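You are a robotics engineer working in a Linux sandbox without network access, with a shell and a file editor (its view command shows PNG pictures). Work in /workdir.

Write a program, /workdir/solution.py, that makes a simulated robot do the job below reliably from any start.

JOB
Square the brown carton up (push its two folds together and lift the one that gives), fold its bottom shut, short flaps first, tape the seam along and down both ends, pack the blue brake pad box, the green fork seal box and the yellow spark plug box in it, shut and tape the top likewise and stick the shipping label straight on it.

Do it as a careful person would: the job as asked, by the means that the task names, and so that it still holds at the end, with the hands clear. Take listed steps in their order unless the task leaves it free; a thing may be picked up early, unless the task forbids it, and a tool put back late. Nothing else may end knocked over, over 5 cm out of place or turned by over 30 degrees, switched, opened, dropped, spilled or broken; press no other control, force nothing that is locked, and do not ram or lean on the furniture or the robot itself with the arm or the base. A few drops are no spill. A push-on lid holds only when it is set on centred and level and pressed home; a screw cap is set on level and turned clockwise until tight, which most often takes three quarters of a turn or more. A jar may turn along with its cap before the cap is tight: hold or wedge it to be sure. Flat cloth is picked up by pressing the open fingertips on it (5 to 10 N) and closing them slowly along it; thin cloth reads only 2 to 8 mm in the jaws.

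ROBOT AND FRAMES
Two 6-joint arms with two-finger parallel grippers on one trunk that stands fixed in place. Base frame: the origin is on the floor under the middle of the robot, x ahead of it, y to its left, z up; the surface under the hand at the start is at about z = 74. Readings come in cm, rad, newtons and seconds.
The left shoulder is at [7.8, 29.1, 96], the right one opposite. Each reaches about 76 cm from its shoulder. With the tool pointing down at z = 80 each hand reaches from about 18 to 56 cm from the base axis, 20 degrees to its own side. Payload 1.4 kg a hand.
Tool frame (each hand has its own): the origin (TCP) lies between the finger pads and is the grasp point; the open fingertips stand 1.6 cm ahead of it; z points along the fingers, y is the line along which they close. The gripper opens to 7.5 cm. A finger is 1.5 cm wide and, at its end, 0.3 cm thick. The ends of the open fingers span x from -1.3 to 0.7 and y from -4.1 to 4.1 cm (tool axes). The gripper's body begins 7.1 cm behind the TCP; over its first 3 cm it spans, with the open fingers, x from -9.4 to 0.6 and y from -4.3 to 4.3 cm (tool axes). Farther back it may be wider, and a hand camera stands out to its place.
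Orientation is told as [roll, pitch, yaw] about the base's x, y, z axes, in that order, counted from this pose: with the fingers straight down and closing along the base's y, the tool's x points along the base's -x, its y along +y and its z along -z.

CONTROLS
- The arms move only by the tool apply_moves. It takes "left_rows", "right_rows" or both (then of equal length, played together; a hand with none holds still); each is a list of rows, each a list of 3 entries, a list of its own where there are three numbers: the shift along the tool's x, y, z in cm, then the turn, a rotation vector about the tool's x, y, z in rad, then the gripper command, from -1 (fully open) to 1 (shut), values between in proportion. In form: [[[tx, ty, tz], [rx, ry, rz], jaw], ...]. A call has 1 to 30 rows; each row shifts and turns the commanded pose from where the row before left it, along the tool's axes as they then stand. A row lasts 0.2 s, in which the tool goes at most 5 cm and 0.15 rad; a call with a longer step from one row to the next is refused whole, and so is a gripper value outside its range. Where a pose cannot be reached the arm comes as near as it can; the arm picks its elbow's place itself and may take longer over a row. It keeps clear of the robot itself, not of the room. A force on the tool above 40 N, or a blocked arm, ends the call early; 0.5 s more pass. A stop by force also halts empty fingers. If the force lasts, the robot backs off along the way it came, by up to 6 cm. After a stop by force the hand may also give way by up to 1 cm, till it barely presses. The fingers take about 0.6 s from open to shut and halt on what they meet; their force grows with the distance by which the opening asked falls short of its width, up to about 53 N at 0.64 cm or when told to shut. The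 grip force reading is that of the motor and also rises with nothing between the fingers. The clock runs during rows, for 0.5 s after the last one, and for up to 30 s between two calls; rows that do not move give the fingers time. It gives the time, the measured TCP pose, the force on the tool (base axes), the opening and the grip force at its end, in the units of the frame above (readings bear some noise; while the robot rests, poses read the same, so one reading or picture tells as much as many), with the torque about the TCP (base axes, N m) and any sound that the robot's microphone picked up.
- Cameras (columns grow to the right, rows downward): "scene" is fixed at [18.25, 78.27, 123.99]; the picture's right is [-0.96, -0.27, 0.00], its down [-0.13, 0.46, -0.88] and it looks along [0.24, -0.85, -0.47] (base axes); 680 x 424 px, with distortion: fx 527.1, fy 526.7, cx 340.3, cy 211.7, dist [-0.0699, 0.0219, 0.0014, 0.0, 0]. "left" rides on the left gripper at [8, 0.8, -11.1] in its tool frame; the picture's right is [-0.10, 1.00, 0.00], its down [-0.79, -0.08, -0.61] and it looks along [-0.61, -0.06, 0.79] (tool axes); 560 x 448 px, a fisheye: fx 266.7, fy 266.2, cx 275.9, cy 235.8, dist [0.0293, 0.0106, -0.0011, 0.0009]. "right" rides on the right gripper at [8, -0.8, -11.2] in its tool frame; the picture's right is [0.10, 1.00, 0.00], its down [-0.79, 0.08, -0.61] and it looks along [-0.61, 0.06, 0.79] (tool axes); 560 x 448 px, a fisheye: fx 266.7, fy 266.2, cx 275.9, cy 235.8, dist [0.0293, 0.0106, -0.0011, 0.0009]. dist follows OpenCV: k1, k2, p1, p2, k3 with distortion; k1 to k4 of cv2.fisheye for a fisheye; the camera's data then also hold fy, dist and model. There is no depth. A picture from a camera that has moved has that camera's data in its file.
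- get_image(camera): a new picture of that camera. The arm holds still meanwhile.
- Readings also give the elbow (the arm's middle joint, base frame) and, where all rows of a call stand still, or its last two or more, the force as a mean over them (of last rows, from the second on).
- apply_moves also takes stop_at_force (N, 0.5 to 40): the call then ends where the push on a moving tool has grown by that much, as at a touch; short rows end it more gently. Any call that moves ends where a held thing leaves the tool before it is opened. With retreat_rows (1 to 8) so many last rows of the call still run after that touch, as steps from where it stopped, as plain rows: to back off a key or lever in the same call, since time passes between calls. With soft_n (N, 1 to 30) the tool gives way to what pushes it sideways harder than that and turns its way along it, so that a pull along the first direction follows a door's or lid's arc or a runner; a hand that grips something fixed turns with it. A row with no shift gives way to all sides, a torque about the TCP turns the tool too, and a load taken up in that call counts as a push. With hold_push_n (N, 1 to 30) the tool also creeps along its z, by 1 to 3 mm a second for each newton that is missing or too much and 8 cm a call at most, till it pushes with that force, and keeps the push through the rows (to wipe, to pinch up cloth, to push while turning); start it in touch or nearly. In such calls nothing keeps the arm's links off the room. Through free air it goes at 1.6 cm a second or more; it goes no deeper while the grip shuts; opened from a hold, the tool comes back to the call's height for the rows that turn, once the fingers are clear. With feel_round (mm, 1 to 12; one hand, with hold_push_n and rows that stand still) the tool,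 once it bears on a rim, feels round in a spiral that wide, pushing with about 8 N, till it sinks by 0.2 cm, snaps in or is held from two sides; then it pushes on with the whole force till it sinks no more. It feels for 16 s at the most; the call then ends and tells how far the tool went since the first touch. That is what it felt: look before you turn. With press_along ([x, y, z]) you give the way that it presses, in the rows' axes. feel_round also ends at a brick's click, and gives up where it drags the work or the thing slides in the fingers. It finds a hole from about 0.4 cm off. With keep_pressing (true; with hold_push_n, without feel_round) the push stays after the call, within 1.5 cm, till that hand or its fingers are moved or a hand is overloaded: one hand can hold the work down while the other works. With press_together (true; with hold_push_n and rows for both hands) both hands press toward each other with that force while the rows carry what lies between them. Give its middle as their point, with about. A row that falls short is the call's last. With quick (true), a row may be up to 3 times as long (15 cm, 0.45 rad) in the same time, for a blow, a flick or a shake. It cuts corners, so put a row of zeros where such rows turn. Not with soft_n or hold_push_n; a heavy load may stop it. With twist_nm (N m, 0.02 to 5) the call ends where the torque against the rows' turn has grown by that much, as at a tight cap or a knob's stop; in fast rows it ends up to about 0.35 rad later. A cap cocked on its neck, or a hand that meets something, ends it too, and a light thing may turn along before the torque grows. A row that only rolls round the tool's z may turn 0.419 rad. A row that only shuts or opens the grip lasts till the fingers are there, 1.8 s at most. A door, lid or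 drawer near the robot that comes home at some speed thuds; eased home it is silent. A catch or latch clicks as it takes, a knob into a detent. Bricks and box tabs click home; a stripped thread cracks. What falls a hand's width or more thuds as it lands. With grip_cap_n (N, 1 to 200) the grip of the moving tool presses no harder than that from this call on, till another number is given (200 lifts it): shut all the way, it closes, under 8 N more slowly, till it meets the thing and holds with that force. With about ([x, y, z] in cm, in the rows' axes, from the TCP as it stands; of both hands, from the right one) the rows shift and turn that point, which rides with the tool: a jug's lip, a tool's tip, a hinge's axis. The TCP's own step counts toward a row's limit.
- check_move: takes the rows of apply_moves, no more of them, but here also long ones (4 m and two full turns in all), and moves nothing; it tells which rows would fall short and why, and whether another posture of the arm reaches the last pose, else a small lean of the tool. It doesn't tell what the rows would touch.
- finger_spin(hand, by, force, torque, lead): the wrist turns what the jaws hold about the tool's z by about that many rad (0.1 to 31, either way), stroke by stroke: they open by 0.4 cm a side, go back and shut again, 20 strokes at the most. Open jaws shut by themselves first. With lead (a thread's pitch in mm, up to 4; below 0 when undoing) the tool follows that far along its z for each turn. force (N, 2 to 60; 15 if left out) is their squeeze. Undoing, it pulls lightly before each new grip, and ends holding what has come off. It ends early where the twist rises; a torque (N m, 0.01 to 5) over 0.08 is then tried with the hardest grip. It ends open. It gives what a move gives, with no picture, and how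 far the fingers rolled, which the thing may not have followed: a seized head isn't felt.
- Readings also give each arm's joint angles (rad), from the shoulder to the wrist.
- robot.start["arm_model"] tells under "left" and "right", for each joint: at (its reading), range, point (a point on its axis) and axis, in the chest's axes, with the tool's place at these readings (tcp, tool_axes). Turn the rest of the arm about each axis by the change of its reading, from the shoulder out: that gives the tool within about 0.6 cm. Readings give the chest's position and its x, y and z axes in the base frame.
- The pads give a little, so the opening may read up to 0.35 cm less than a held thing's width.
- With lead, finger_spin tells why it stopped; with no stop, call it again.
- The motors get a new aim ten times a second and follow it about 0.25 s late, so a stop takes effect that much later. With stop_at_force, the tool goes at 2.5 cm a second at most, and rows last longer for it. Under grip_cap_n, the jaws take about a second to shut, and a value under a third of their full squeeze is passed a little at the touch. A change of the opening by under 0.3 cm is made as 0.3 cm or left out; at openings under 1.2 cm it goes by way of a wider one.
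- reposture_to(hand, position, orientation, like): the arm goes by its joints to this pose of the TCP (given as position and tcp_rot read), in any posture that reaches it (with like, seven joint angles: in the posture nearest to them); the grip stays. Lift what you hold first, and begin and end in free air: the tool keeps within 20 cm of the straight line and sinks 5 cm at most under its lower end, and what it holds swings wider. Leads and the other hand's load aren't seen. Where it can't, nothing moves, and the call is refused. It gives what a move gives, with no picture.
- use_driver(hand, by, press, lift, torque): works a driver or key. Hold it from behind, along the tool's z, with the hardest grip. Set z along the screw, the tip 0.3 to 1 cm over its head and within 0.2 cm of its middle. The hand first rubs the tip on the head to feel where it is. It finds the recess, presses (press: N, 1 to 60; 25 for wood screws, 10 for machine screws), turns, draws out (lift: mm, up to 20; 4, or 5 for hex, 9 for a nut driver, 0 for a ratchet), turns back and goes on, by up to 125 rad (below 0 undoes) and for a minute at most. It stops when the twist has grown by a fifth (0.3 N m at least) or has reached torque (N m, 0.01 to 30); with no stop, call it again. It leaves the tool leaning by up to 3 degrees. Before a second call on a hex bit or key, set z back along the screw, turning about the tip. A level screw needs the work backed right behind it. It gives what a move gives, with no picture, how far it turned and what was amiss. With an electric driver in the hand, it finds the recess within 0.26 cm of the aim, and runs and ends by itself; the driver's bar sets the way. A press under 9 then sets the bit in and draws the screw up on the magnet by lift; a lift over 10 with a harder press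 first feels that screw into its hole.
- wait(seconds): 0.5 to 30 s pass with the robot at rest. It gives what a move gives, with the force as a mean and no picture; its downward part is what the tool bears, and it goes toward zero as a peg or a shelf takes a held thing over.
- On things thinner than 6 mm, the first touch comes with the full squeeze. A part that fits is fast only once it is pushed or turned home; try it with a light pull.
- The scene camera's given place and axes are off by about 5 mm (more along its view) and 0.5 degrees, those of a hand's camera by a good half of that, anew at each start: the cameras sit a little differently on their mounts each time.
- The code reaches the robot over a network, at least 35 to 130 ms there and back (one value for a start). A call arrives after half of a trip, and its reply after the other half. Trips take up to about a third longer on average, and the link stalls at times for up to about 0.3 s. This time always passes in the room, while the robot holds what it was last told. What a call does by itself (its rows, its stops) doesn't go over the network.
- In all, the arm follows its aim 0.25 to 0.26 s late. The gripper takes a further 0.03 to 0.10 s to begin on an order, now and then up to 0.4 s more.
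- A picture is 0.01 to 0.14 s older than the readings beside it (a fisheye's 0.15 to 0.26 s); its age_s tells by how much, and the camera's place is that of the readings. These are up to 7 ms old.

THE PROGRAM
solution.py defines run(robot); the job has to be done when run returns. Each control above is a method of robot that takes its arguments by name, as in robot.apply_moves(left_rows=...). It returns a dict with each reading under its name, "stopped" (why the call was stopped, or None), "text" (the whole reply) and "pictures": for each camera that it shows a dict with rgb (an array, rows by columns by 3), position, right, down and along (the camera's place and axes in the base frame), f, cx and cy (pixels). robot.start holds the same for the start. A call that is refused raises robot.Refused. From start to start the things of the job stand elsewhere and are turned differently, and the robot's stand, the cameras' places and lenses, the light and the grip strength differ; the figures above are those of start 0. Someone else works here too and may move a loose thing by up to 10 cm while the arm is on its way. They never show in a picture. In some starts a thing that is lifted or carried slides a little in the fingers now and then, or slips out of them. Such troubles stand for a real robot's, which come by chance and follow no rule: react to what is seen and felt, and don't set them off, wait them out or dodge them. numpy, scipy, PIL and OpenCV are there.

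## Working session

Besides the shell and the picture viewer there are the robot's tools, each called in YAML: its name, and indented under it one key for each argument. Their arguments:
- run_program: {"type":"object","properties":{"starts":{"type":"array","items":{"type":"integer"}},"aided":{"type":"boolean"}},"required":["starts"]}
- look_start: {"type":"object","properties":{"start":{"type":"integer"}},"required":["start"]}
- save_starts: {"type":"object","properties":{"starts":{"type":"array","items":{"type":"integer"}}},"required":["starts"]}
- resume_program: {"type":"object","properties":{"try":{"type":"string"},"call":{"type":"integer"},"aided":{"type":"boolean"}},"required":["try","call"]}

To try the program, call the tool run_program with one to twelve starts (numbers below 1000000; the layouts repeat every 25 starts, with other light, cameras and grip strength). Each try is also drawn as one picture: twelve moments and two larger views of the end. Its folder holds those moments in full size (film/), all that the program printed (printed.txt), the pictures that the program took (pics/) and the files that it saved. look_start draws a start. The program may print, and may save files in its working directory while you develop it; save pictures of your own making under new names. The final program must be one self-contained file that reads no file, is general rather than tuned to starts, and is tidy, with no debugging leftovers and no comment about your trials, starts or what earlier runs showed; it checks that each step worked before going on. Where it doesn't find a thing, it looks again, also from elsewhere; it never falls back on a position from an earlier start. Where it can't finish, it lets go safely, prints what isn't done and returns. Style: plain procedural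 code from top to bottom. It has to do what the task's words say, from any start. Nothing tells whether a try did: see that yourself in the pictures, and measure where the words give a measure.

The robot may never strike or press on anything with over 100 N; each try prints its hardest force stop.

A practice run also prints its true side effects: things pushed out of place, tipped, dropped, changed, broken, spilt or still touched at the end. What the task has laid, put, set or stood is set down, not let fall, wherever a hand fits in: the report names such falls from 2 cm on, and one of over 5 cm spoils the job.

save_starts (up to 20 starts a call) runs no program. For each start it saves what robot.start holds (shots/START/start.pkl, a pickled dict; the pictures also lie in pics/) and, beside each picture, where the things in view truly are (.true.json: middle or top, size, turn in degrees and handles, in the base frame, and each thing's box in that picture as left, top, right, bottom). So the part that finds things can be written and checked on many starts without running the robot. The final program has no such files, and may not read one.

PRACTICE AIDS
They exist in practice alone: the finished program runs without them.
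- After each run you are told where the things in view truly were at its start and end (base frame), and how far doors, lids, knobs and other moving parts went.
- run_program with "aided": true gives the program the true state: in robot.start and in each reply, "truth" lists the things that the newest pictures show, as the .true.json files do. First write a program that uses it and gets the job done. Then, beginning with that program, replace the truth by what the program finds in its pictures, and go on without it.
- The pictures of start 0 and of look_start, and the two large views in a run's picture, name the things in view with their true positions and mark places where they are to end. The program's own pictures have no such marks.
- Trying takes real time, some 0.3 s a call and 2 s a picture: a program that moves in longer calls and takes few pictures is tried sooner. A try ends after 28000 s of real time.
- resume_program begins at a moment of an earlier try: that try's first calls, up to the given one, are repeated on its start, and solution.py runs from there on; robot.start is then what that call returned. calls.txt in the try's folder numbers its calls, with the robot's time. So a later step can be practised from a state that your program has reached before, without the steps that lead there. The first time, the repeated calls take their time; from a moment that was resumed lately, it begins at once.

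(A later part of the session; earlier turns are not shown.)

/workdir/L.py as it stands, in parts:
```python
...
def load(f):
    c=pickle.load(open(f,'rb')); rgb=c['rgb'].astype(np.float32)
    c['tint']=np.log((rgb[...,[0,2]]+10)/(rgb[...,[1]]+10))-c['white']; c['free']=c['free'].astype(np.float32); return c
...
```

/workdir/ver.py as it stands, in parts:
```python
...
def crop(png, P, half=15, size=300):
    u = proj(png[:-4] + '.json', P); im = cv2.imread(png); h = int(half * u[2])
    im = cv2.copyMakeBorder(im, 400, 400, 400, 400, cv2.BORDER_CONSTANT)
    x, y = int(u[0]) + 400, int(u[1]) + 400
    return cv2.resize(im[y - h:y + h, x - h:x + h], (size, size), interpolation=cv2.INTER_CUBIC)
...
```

View /tmp/s738.png

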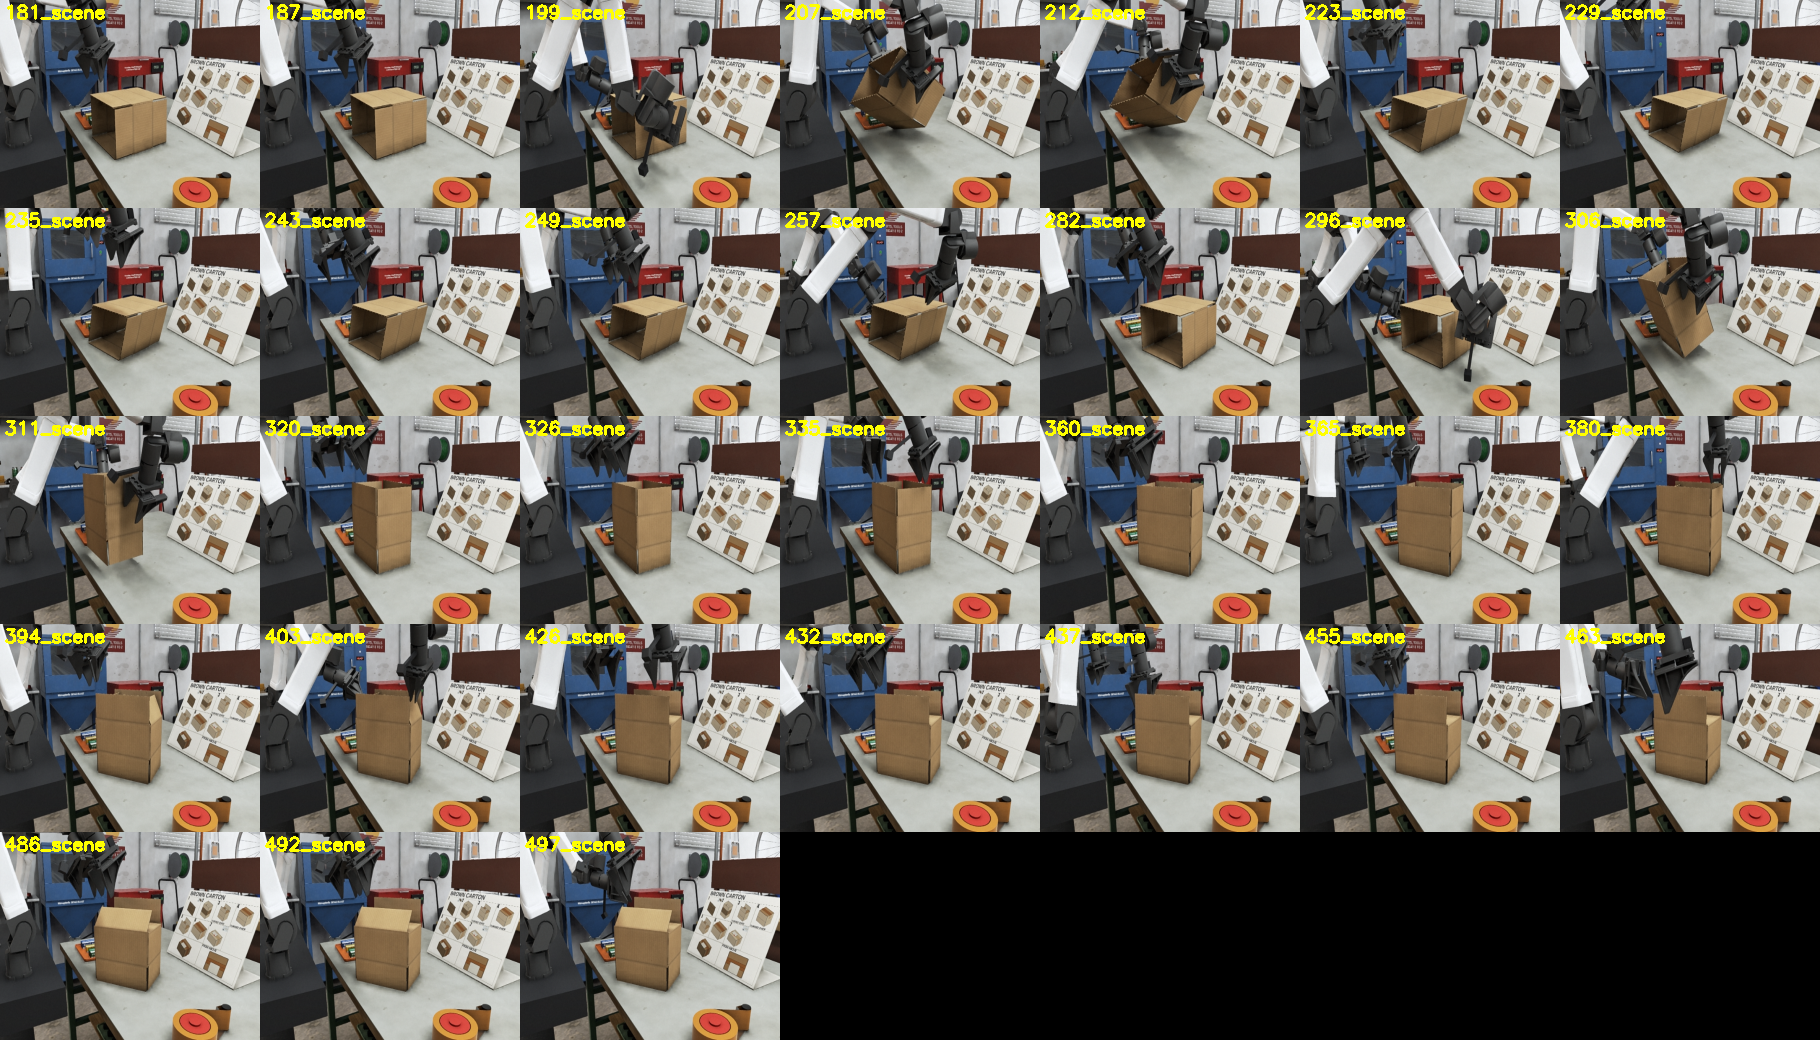

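View /tmp/s742.png

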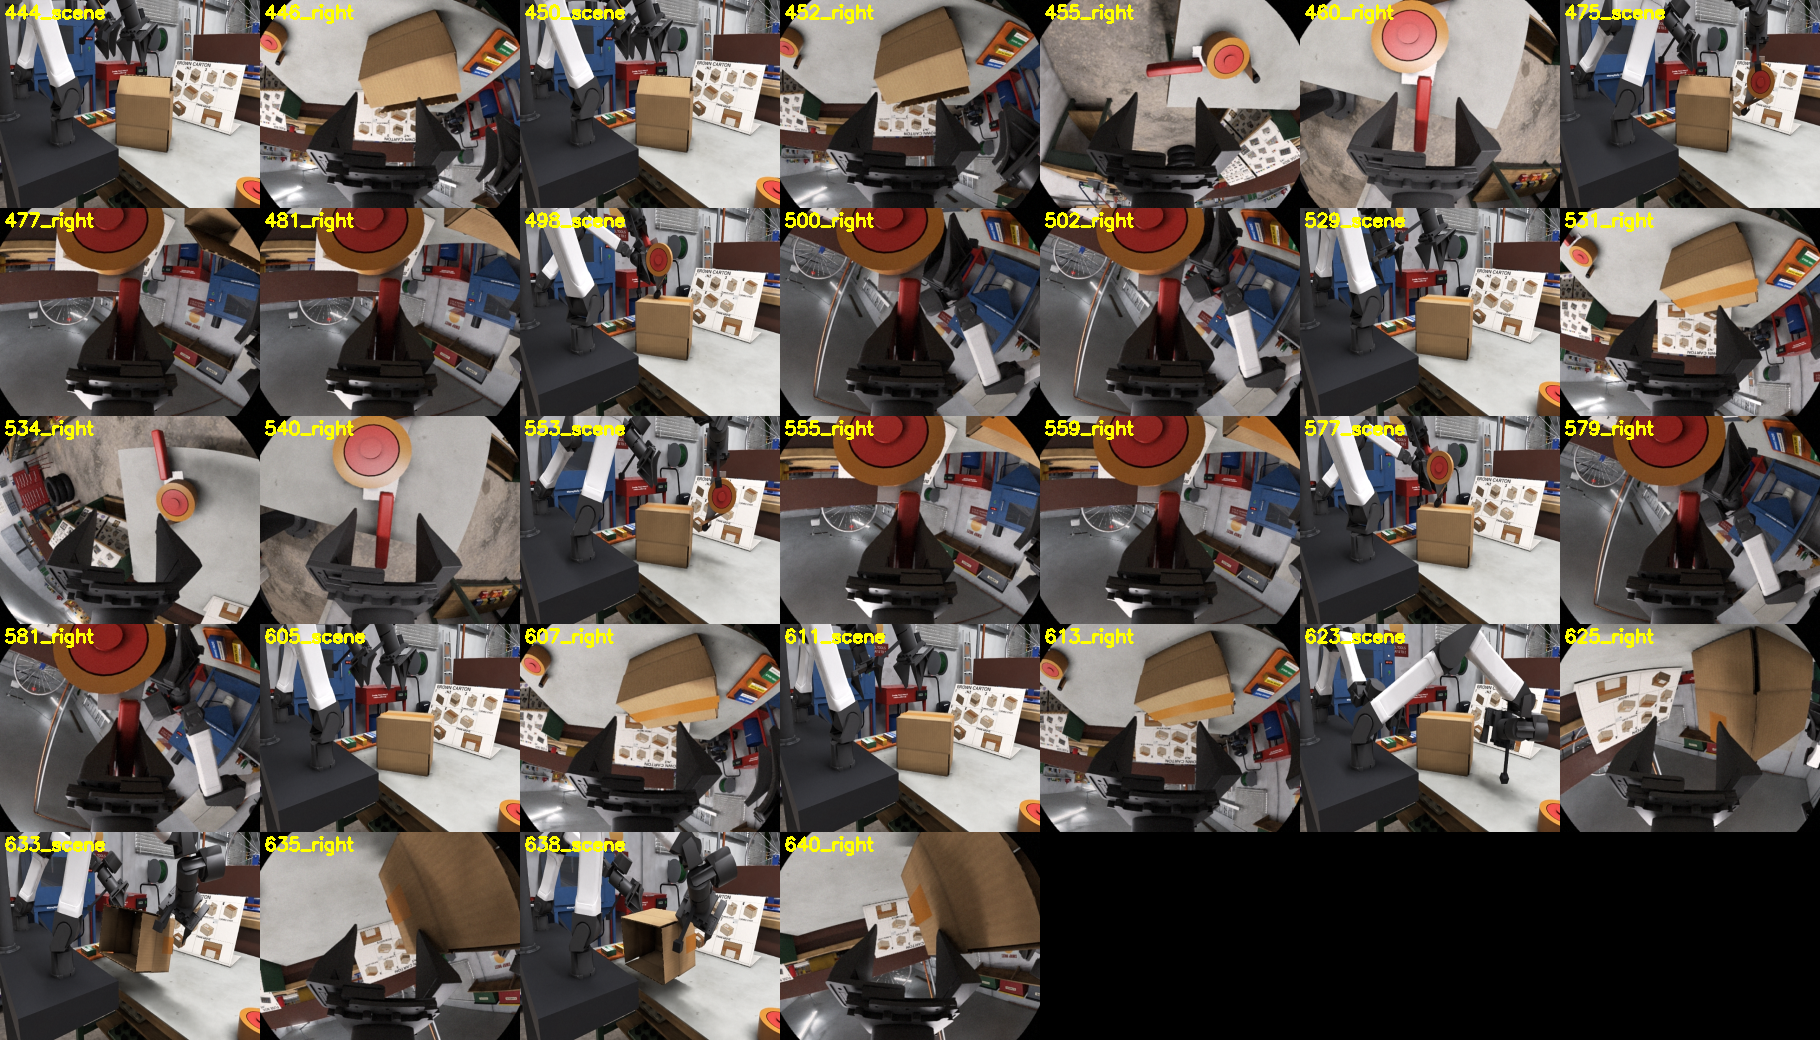

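View /tmp/s746.png

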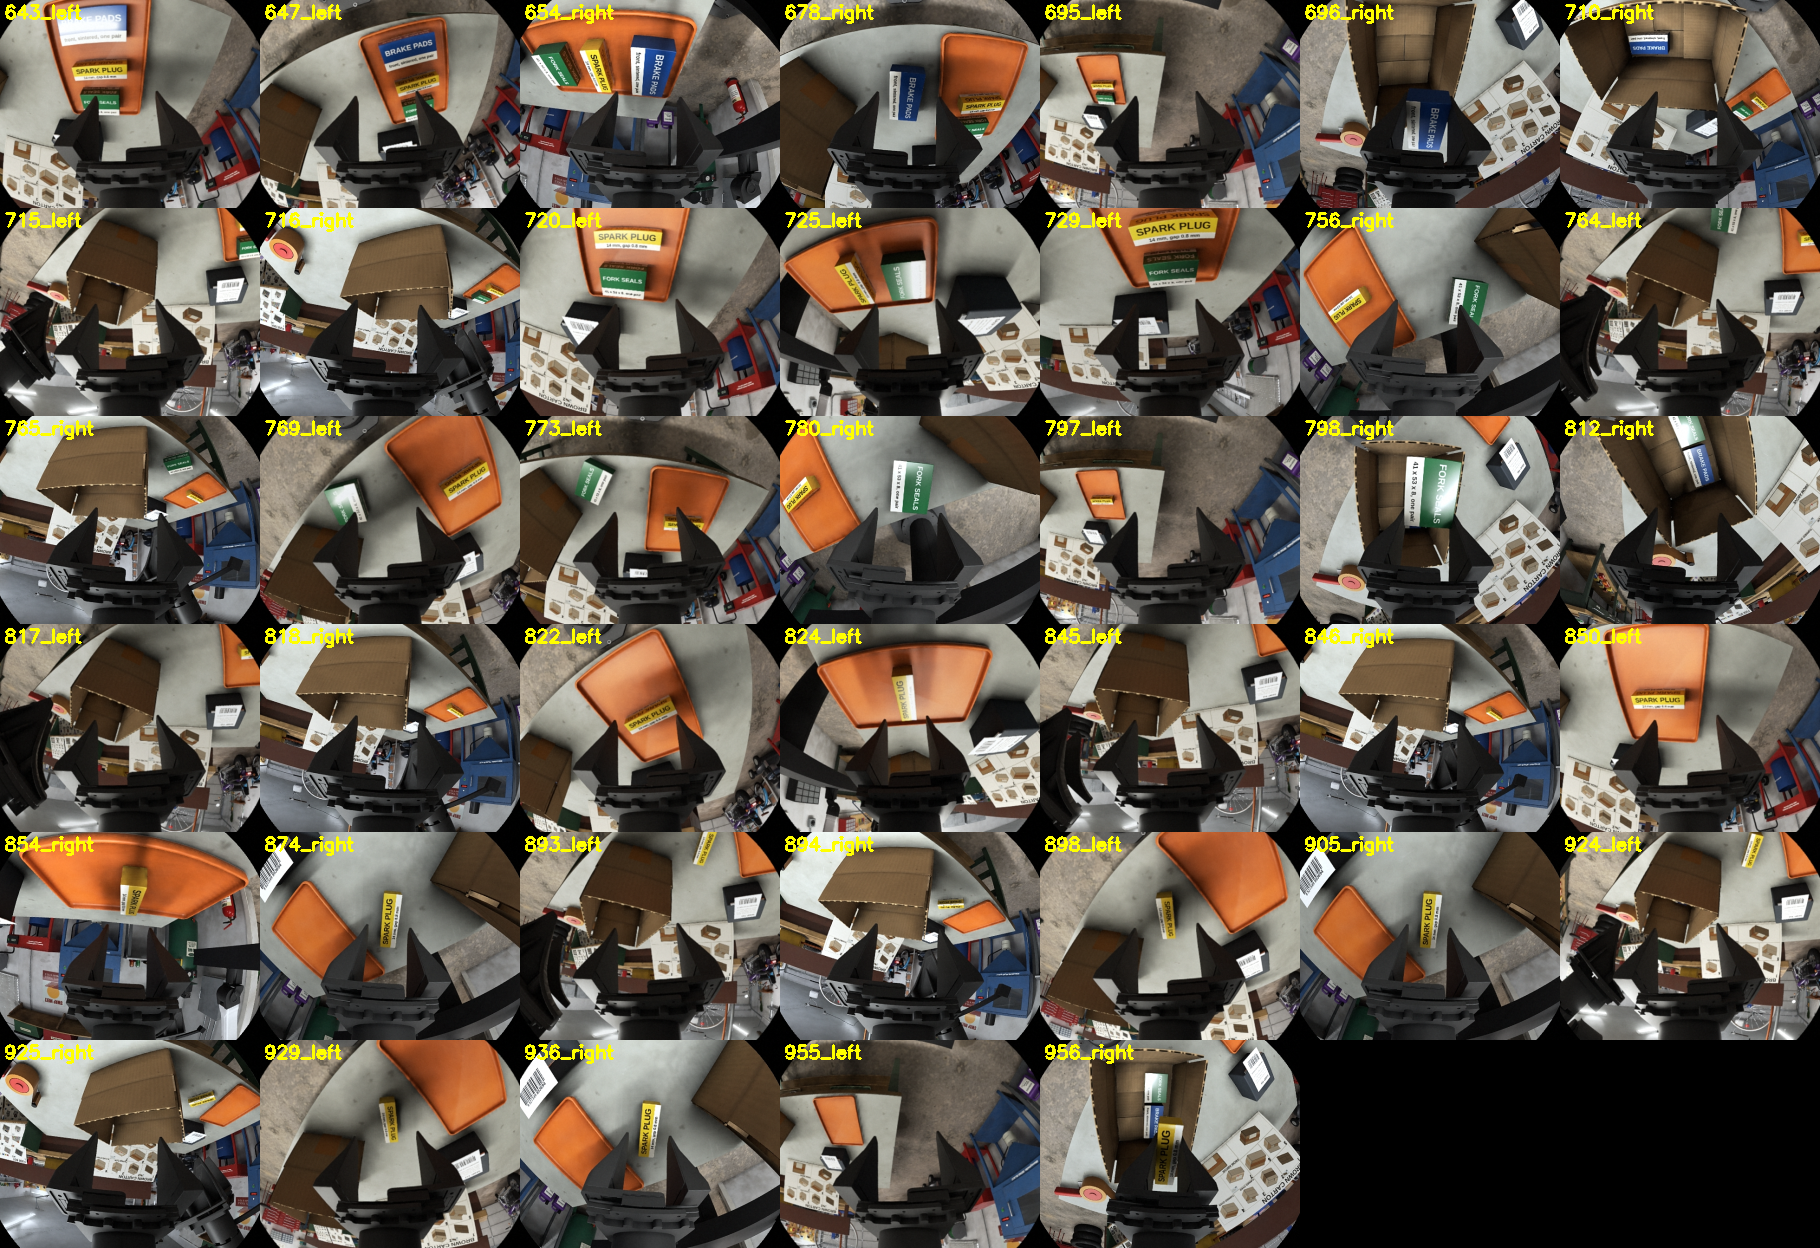

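```bash
cd /workdir && cat ver3.py; cat ver.py | head -30; grep -n "^def tape\|^def check_tape\|^def taped\|^def tape_" solution.py
```

```text
"""For each try: the bottom tape (before the carton is turned), the carton tipped, and the inside after packing."""
import sys, glob, json, os, numpy as np, cv2
from ver import proj, crop
run = sys.argv[1]; dirs = sorted(glob.glob(f'runs/{run}_*')); rows = []
def hue(im, lo, hi, s=90):
    h = cv2.cvtColor(im, cv2.COLOR_BGR2HSV); return ((h[..., 0] >= lo) & (h[..., 0] <= hi) & (h[..., 1] > s) & (h[..., 2] > 30)).mean()
for d in dirs:
    pics = sorted(glob.glob(d + '/pics/*.png'), key=lambda p: int(os.path.basename(p).split('_')[0]))
    js = [json.load(open(p[:-4] + '.json')) for p in pics]
    lone = [i for i in range(1, len(pics)) if 'right' in pics[i] and 'left' not in pics[i - 1]]
    inside = [i for i in lone if js[i]['along'][2] < -0.55 and js[i]['position'][2] > 100 and js[i]['position'][1] > -35 and 0.5 < i / len(pics) < 0.85]
    a = crop(pics[inside[-1]], np.array([46, -22.5, 78.]), 13, 260)
    # the grip checks while taping look upward; the survey after the bottom's second one shows the taped bottom
    up = [i for i in lone if js[i]['along'][2] > 0 and 0.25 < i / len(pics) < 0.6]
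    j = next(i for i in range(up[-1], len(pics)) if 'scene' in pics[i])
    b, c = crop(pics[j + 2], np.array([46, -22.5, 86.]), 16, 260), crop(pics[j + 1], np.array([46, -22.5, 86.]), 16, 260)
    row = np.hstack([b, c, a]); cv2.putText(row, d[-3:], (4, 20), 0, 0.7, (0, 255, 255), 2); rows.append(row)
while len(rows) % 2: rows.append(np.zeros_like(rows[0]))
n = len(rows) // 2
cv2.imwrite('/tmp/ver_2.png', np.hstack([np.vstack(rows[:n]), np.vstack(rows[n:])]))
"""ver.py RUN : end-state crops of each try (scene end, label check picture, tape check pictures)."""
import sys, glob, json, os, numpy as np, cv2
run = sys.argv[1]
def proj(js, P):
    c = json.load(open(js)); R = np.array([c['right'], c['down'], c['along']]); q = R @ (np.array(P) - c['position'])
    if q[2] < 1: return None
    if 'fish' in str(c.get('model', '')):
        r = np.hypot(q[0], q[1]); th = np.arctan2(r, q[2]); return c['cx'] + c['f'] * th * q[0] / r, c['cy'] + c['f'] * th * q[1] / r, c['f'] / np.linalg.norm(q), np.array(c['position'])
    return c['cx'] + c['f'] * q[0] / q[2], c['cy'] + c['f'] * q[1] / q[2], c['f'] / q[2], np.array(c['position'])
def crop(png, P, half=15, size=300):
    u = proj(png[:-4] + '.json', P); im = cv2.imread(png); h = int(half * u[2])
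    im = cv2.copyMakeBorder(im, 400, 400, 400, 400, cv2.BORDER_CONSTANT)
    x, y = int(u[0]) + 400, int(u[1]) + 400
    return cv2.resize(im[y - h:y + h, x - h:x + h], (size, size), interpolation=cv2.INTER_CUBIC)
if __name__ == '__main__':
    d = sorted(glob.glob(f'runs/{run}_*'))[0]
    pics = sorted(glob.glob(d + '/pics/*.png'), key=lambda p: int(os.path.basename(p).split('_')[0]))
    for p in pics[-40:]:
        c = json.load(open(p[:-4] + '.json')); print(os.path.basename(p), np.round(c['position']), np.round(c['along'], 1))
2099:def tape_end(side, lean, start, stop):
2154:def tape(tail, lean=45):
```

```bash
cd /workdir && cat > ver4.py <<'E'
import sys, glob, json, os, numpy as np, cv2
from ver import proj, crop
run = sys.argv[1]; dirs = sorted(glob.glob(f'runs/{run}_*')); rows = []
for d in dirs:
    pics = sorted(glob.glob(d + '/pics/*.png'), key=lambda p: int(os.path.basename(p).split('_')[0]))
    js = [json.load(open(p[:-4] + '.json')) for p in pics]
    lone = [i for i in range(1, len(pics)) if 'right' in pics[i] and 'left' not in pics[i - 1]]
    up = [i for i in lone if js[i]['along'][2] > 0 and 0.25 < i / len(pics) < 0.6]
    j = next(i for i in range(up[-1], len(pics)) if 'scene' in pics[i])
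    up2 = [i for i in lone if js[i]['along'][2] > 0 and i / len(pics) > 0.75]
    k = next(i for i in range(up2[-1], len(pics)) if 'scene' in pics[i])
    t = [crop(pics[j], np.array([46, -24.5, 84.]), 16, 260), crop(pics[k], np.array([46, -24.5, 80.]), 16, 260), crop(pics[k + 1], np.array([44, -18.5, 81.]), 14, 260)]
    t[2] = cv2.convertScaleAbs(t[2], alpha=1.3)
    row = np.hstack(t); cv2.putText(row, d[-3:], (4, 20), 0, 0.7, (0, 255, 255), 2); rows.append(row)
n = len(rows) // 2
cv2.imwrite('/tmp/ver_3.png', np.hstack([np.vstack(rows[:n]), np.vstack(rows[n:])]))
E
python3 ver4.py 161; sed -n 2095,2235p solution.py
```

```text
        raise Trouble("the tape parted too soon")
    return S.heard.count("rip")


def tape_end(side, lean, start, stop):
    """Roll the tape onto an end wall between two depths, and note by the roller where the wall then stands."""
    for force in (5.5, 7):
        roll((side * (END + 0.8), -start, lean, NONE, 4))
        settle("right")
        push, along = vec(0, -side * force, 0), side * END
        taken = roll((along, -start, lean, NONE, 2), (along, -start, lean, push, 3), (along, -stop, lean, push, 10), (along, -stop, lean, 2.2 * unit(push), 3))
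        note_carton(shifted(S.place, way(0, miss("right") @ way(0, 1, 0), 0)), S.shape)
        roll((along + side * 0.8, -stop, lean, NONE, 4))
        if taken:
            return
    raise Trouble("the tape does not take on an end of the carton")


def press_shut():
    """Press both long flaps down with the left hand astride the seam."""
    pose_at = lambda x, high: world(at(vec(0, 5, TOP + high), tool(-90, x[0]), TIP))
    blocks = surroundings("carton") + carton_with({FAR: 90, NEAR: 90})
    x = decide("press the flaps shut", lambda x: (ease("left", pose_at(x, high), blocks, OPEN, touching=True) for high in (0, 7)), (25,), (8,))
    approach("left", pose_at(x, 7), OPEN)
    confirm()
    move(v=1, left=pose_at(x, 3.8))
    force = bearable("left", pose_at(x, 0), -9 * EZ)
    move(v=0.4, left=pose_at(x, 1.5), gap=dict(left=6), push=dict(left=0.8 * force), lenient=2)
    play(dict(left=line(pose_at(x, 1.5), pose_at(x, 0), 4) + [pose_at(x, 0)] * 9), dict(left=np.outer(np.interp(range(13), (0, 4, 8, 11), (1, 1.7, 1.7, 1)), force)),
         dict(left=4.2), lenient=2)


def lift_left():
    stay("left", push=dict(left=np.zeros(3)))
    move(v=1, left=shifted(S.aim["left"], 4 * EZ - S.aim["left"][1][:, 2]))
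    travel("left", PARK["left"])


def steady(tail, lean):
    """Bear on the top beyond the seam with the flanks of the left fingers, leaving the left end free for the gun."""
    pose_at = lambda x, high=0: fingertips(world((vec(x[2], x[3], TOP + high), np.eye(3)))[0], EZ, tool(x[0], x[1]), 2.5)
    guns = [figure("right", taping(*a, lean)) for a in ((END + 1, -tail), (END + 1, ROLLER + 0.6), (END, -1), (9, ROLLER))]
    blocks = surroundings()

    def judge(x):
        yield (6.4 - x[2]) / 0.8
        yield (9.5 - x[3]) / 2
        yield (x[1] - 62) / 10
        for gun in guns:
            yield ease("left", pose_at(x), blocks, 2.5, gun, True)
            yield ease("left", leading("left", pose_at(x), -8 * BEAR * EZ), ROBOT, 2.5, [part[gun[2] != 1] for part in gun[:2]])
        yield ease("left", pose_at(x, 4), blocks, 2.5, mate("left"), True)

    x = decide("steady the carton", judge, (heading(way(0, -1, 0)) - 35, 76, 5.3, 7), (20, 8, 1, 3))
    approach("left", pose_at(x, 4), 2.5)
    confirm(2.5)
    move(v=0.5, left=pose_at(x), push=dict(left=bearable("left", pose_at(x), -9 * EZ)), lenient=2)


def tape(tail, lean=45):
    """Run the gun's roller up the right end, along the seam and down the left end, and pull away to part the tape."""
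    if S.thing["right"]:
        put_gun(S.spot["rest"])
    to_work((FAR, NEAR))
    locate_gun()
    if min(ease("right", gripping(upright(*S.spot["gun"], GUN_HIGH), WORK_GRIP, up), surroundings("gun"), OPEN) for up in (0, 6)) < -0.3:
        move_gun(S.spot["rest"])
    take_gun(WORK_GRIP)
    travel("right", taping(-END - 4, -tail, 0))
    press_shut()
    check_grip()
    tape_end(-1, 0, tail, 1.2)
    if miss("left")[2] > 1.3:
        raise Trouble("the long flaps do not shut")
    roll((-END - 0.8, ROLLER + 0.8, 0, NONE, 5), (-10, ROLLER + 0.8, 0, NONE, 6))
    settle("right")
    down = (0, 0, -6)
    if roll((-10, ROLLER, 0, down, 4), (-2.5, ROLLER, 0, down, 13)) < 2:
        raise Trouble("the tape does not take on the seam")
    note_flaps({FAR: 90, NEAR: 90})
    lift_left()
    roll((4, ROLLER, 25, down, 13))
    steady(tail, lean)
    check_grip()
    if not roll((10.2, ROLLER, lean, down, 13), (10.2, ROLLER + 0.7, lean, NONE, 3)):
        raise Trouble("the tape does not take on the seam")
    roll((END + 0.8, ROLLER + 0.7, lean, NONE, 6))
    tape_end(1, lean, 1.2, tail + 0.3)
    lift_left()
    S.heard = []
    move(v=1, right=taping(END + 10, 1 - tail, lean))
    if "snap" not in S.heard:
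        raise Trouble("the tape was not heard to part")
    put_gun(S.spot["rest"])
    survey((FAR, NEAR))
    if min(S.shape[2][FAR], S.shape[2][NEAR]) < 80:
        raise Trouble("the tape does not hold the flaps shut")
    note_flaps({FAR: 90, NEAR: 90})


# ---------------------------------------------------------------- packing

# The hand just fits the carton, so each box is gripped off its middle and has its own place on the floor.
# Grip: the tool's pitch, and how far the box's middle is ahead of the fingertips.
# Place: of the fingertips across and along the carton and over its floor, and the hand's lean.
GRIPS = {"blue": (3, 3.5), "green": (-12, -2.7), "yellow": (-5, 1.5)}
PLACES = {"blue": (3.0, -1.2, 2.2, 13), "green": (2.8, 1.9, 2.7, 14), "yellow": (-2.1, 0.2, 2.4, 3)}
FLOOR = TABLE + 0.8


def seek_tray(x, y):
    for how in ((14, 32, 20), (10, 34, 50), (18, 30, -10)):
        tray = find_tray([watch("left", corners(block((x - 16, x + 16), (y - 14, y + 14), (TABLE, TABLE + 4))), *how)], around(x, y, 30))
        if tray is not None:
            S.room["tray"], S.room["boxes"] = [tray], [(tray[0] + EZ, tray[1], tray[2] + (-1.5, -1.5, 1))]
            return
    raise Trouble("the tray was not found")


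def footing(x):
    """The axes of a box at x, y and heading, on the tray or on the bench."""
    return upright(*x, TRAY_FLOOR if clearance(vec(*x[:2], TRAY_FLOOR)[None], S.room["tray"])[0] < 0 else TABLE)


def note_box(name, x, size):
    S.spot[name], S.size[name], S.room[name] = x, size, [(*shifted(footing(x), size[2] / 2 * EZ), size / 2)]


def seek_box(name):
    """Look for a box where it should lie, then farther afield. Its neighbours are noted too."""
    x, y = S.spot.get(name, S.room["tray"][0][0])[:2]
    near, unseen = "left" if y > -8 else "right", list(BOXES)[list(BOXES).index(name):]
    for hand, reach, turned in ((near, 10, 0), (near, 14, 35), (other(near), 16, 0), (near, 22, -30), (near, 22, 10)):
        travel(other(hand), PARK[other(hand)])
        cam = watch(hand, corners(block((x - reach, x + reach), (y - reach, y + reach), (TABLE, TABLE))), 10, 15 + reach / 2, turned)
        for each, found in [(each, find_box(cam, each, around(x, y, reach + 14))) for each in unseen]:
            if found:
                note_box(each, *found)
                unseen.remove(each)
        if name not in unseen and all(each in S.room for each in unseen):
            return S.room.pop("boxes", None)
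```

View /tmp/ver_3.png

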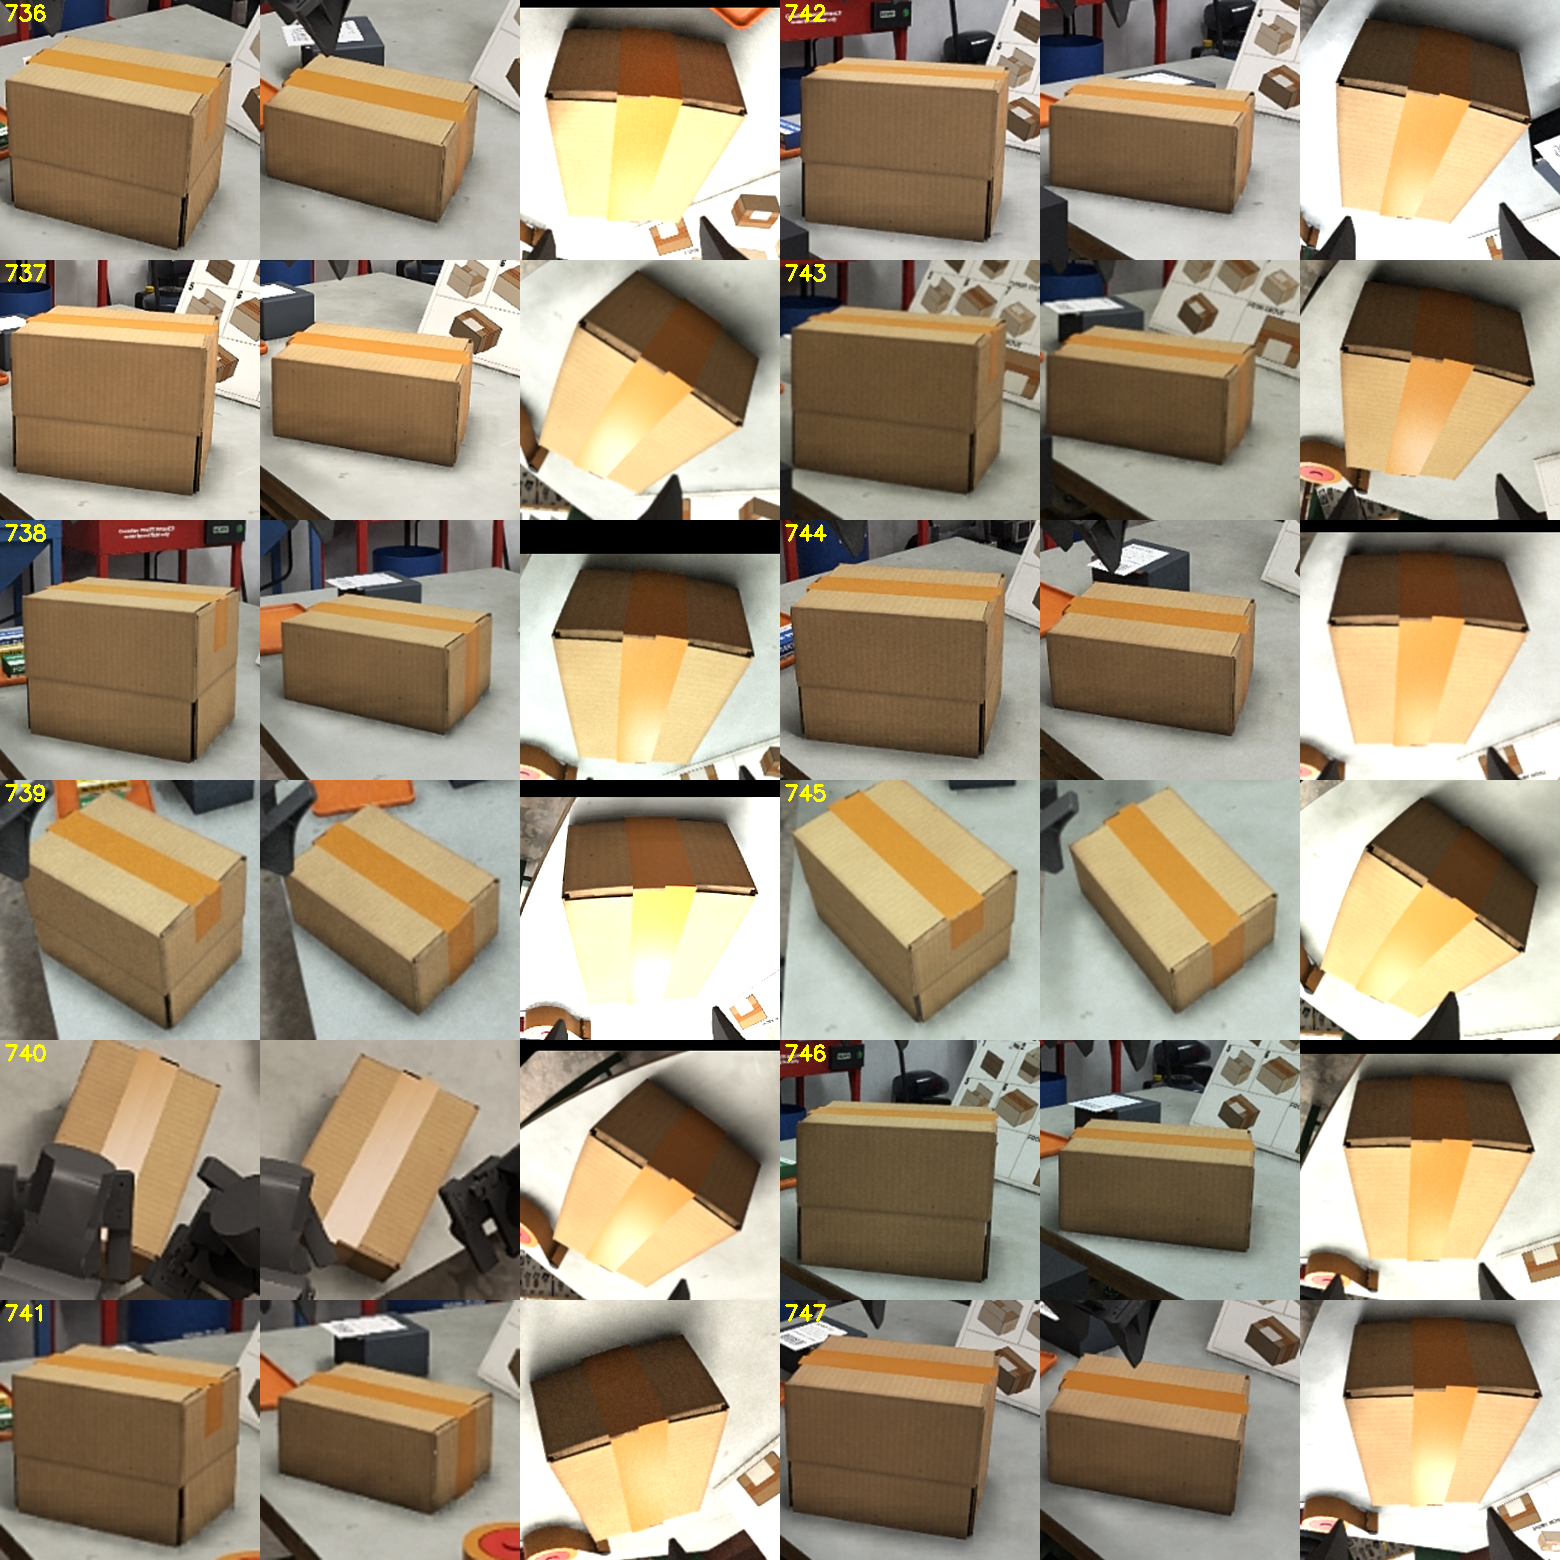

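```bash
cd /workdir && python3 - <<'E'
import glob, json, os, numpy as np, cv2
from ver import proj
num=lambda p:int(os.path.basename(p).split('_')[0])
rows=[]
for s in (737,740,742,746):
    pics=sorted(glob.glob(f'runs/161_start{s}/pics/*right.png'),key=num)
    js=[json.load(open(p[:-4]+'.json')) for p in pics]
    # the right hand's close views of the carton's right end while it is turned upright, and its last views
    c=[p for p,j in zip(pics,js) if 500<num(p)<740 and j['position'][2]<100 and j['position'][1]<-28 and j['along'][1]>0.3]
    sel=(c[:3]+[None]*3)[:3]+pics[-4:]
    T=[]
    for p in sel:
        if p is None: T.append(np.zeros((208,260,3),np.uint8)); continue
        im=cv2.resize(cv2.imread(p),(260,208),interpolation=cv2.INTER_AREA); cv2.putText(im,f'{s} {num(p)}',(4,18),0,0.6,(0,255,255),2); T.append(im)
    rows.append(np.hstack(T))
pics=[p for p in sorted(glob.glob('runs/161_start742/pics/*.png'),key=num) if num(p)>1100 and 'scene' in p][-7:]
T=[]
for p in pics:
    im=cv2.resize(cv2.imread(p),(260,208),interpolation=cv2.INTER_AREA); cv2.putText(im,f'742 {num(p)}',(4,18),0,0.6,(0,255,255),2); T.append(im)
while len(T)<7: T.append(np.zeros_like(T[0]))
rows.append(np.hstack(T))
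cv2.imwrite('/tmp/v5.png',np.vstack(rows))
E
```

```text
Traceback (most recent call last):
  File "<stdin>", line 2, in <module>
  File "/workdir/ver.py", line 3, in <module>
    run = sys.argv[1]
          ~~~~~~~~^^^
IndexError: list index out of range
```

View /tmp/v5.png

```text
The path /tmp/v5.png does not exist. Please provide a valid path.
```

View /workdir/runs/161_start740/film.png

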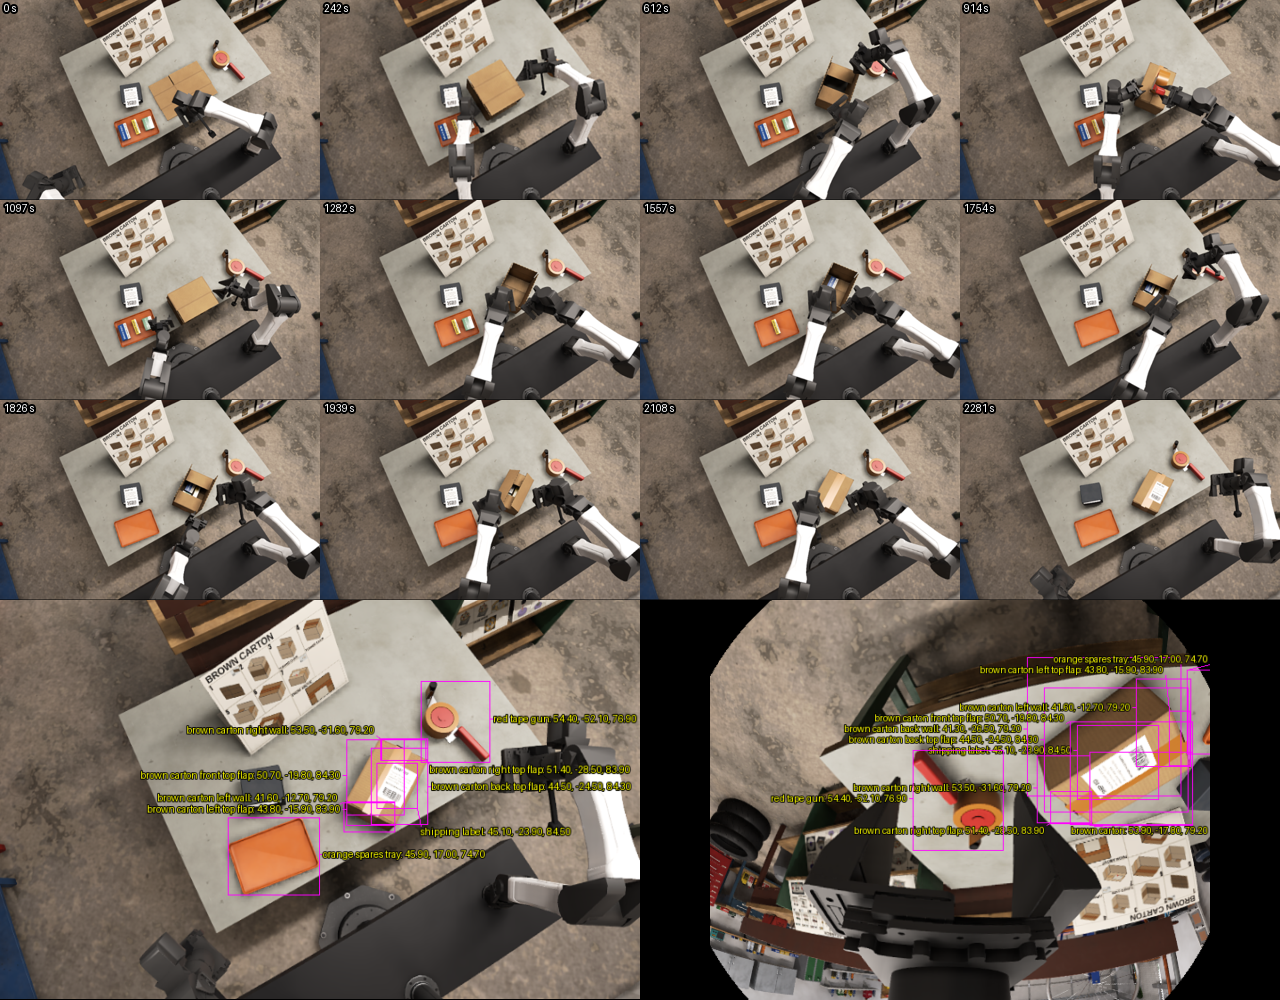

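```bash
cd /workdir && python3 - <<'E'
import glob, json, os, numpy as np, cv2
num=lambda p:int(os.path.basename(p).split('_')[0])
rows=[]
for s in (737,740,742,746):
    pics=sorted(glob.glob(f'runs/161_start{s}/pics/*right.png'),key=num)
    js=[json.load(open(p[:-4]+'.json')) for p in pics]
    c=[p for p,j in zip(pics,js) if 500<num(p)<740 and j['position'][2]<100 and j['position'][1]<-28 and j['along'][1]>0.3]
    sel=(c[:3]+[None]*3)[:3]+pics[-4:]
    T=[]
    for p in sel:
        if p is None: T.append(np.zeros((208,260,3),np.uint8)); continue
        im=cv2.resize(cv2.imread(p),(260,208),interpolation=cv2.INTER_AREA); cv2.putText(im,f'{s} {num(p)}',(4,18),0,0.6,(0,255,255),2); T.append(im)
    rows.append(np.hstack(T))
pics=[p for p in sorted(glob.glob('runs/161_start742/pics/*.png'),key=num) if num(p)>1100 and 'scene' in p][-7:]
T=[]
for p in pics:
    im=cv2.resize(cv2.imread(p),(260,208),interpolation=cv2.INTER_AREA); cv2.putText(im,f'742 {num(p)}',(4,18),0,0.6,(0,255,255),2); T.append(im)
while len(T)<7: T.append(np.zeros_like(T[0]))
rows.append(np.hstack(T))
cv2.imwrite('/tmp/v5.png',np.vstack(rows))
E
cmp solution.py runs/161_start740/solution.py && echo same
```

```text
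same
```

View /tmp/v5.png

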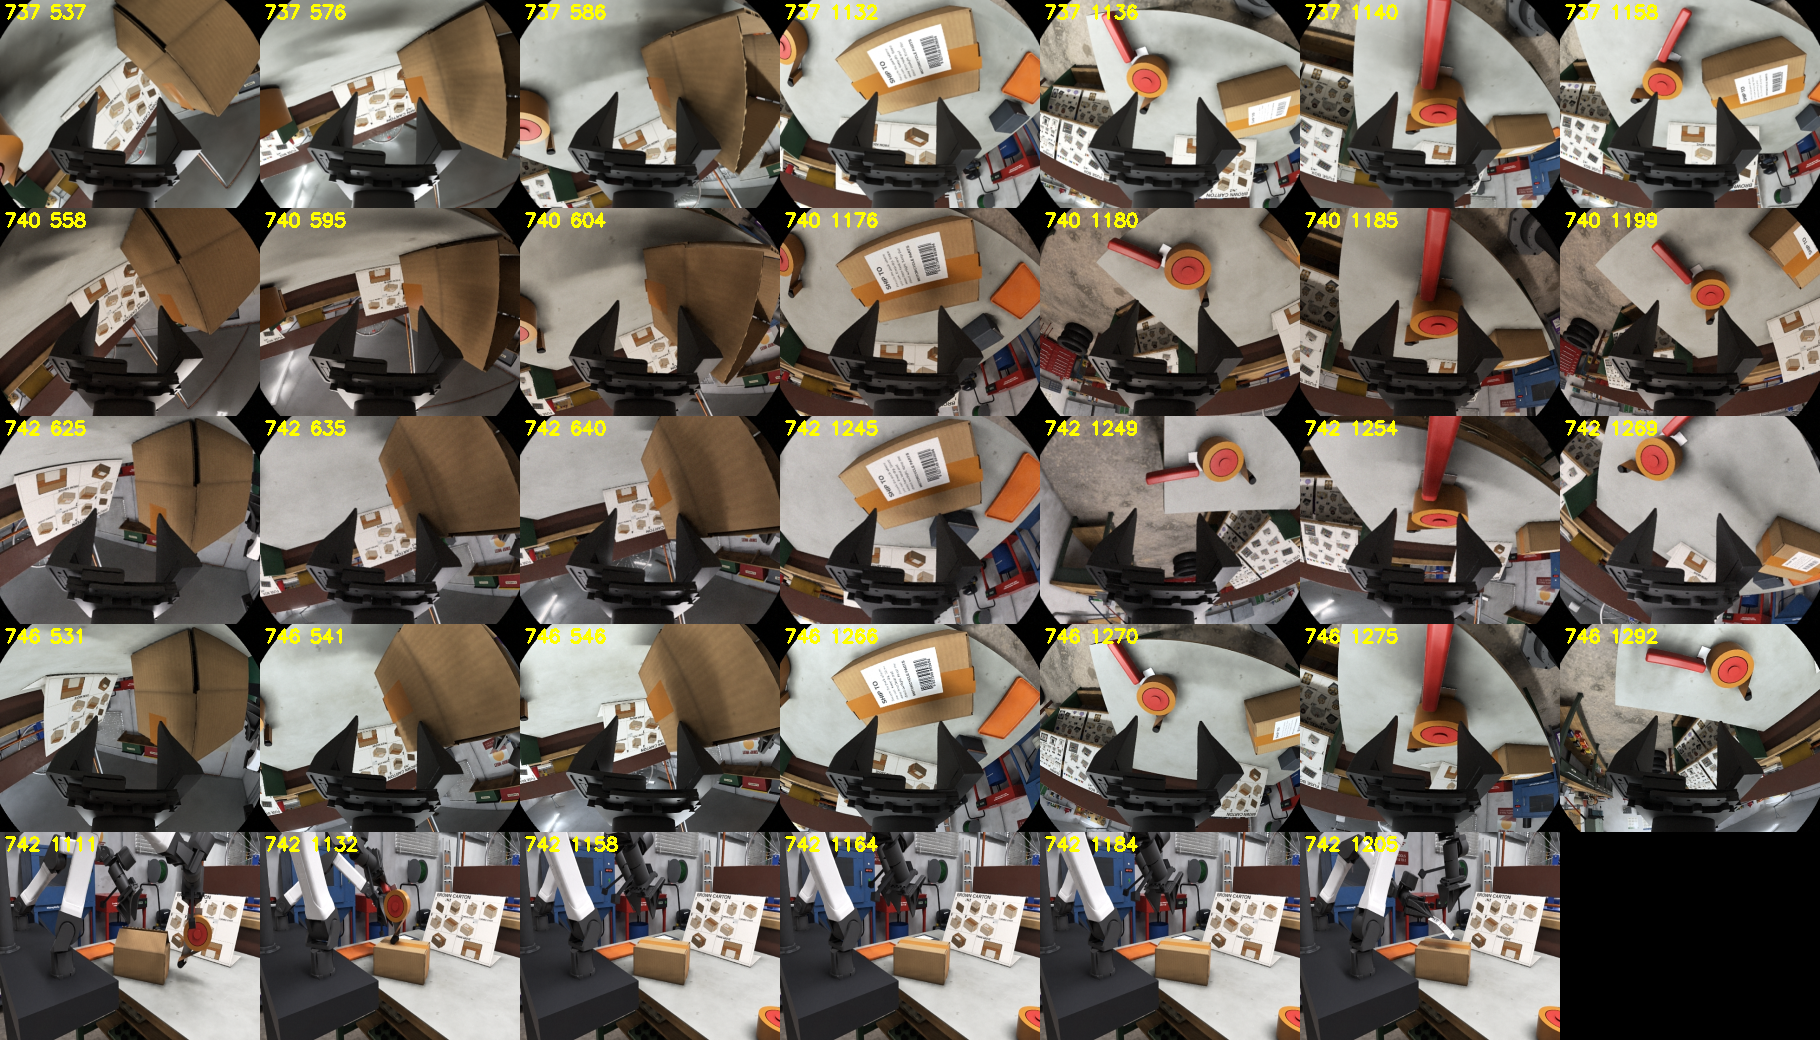

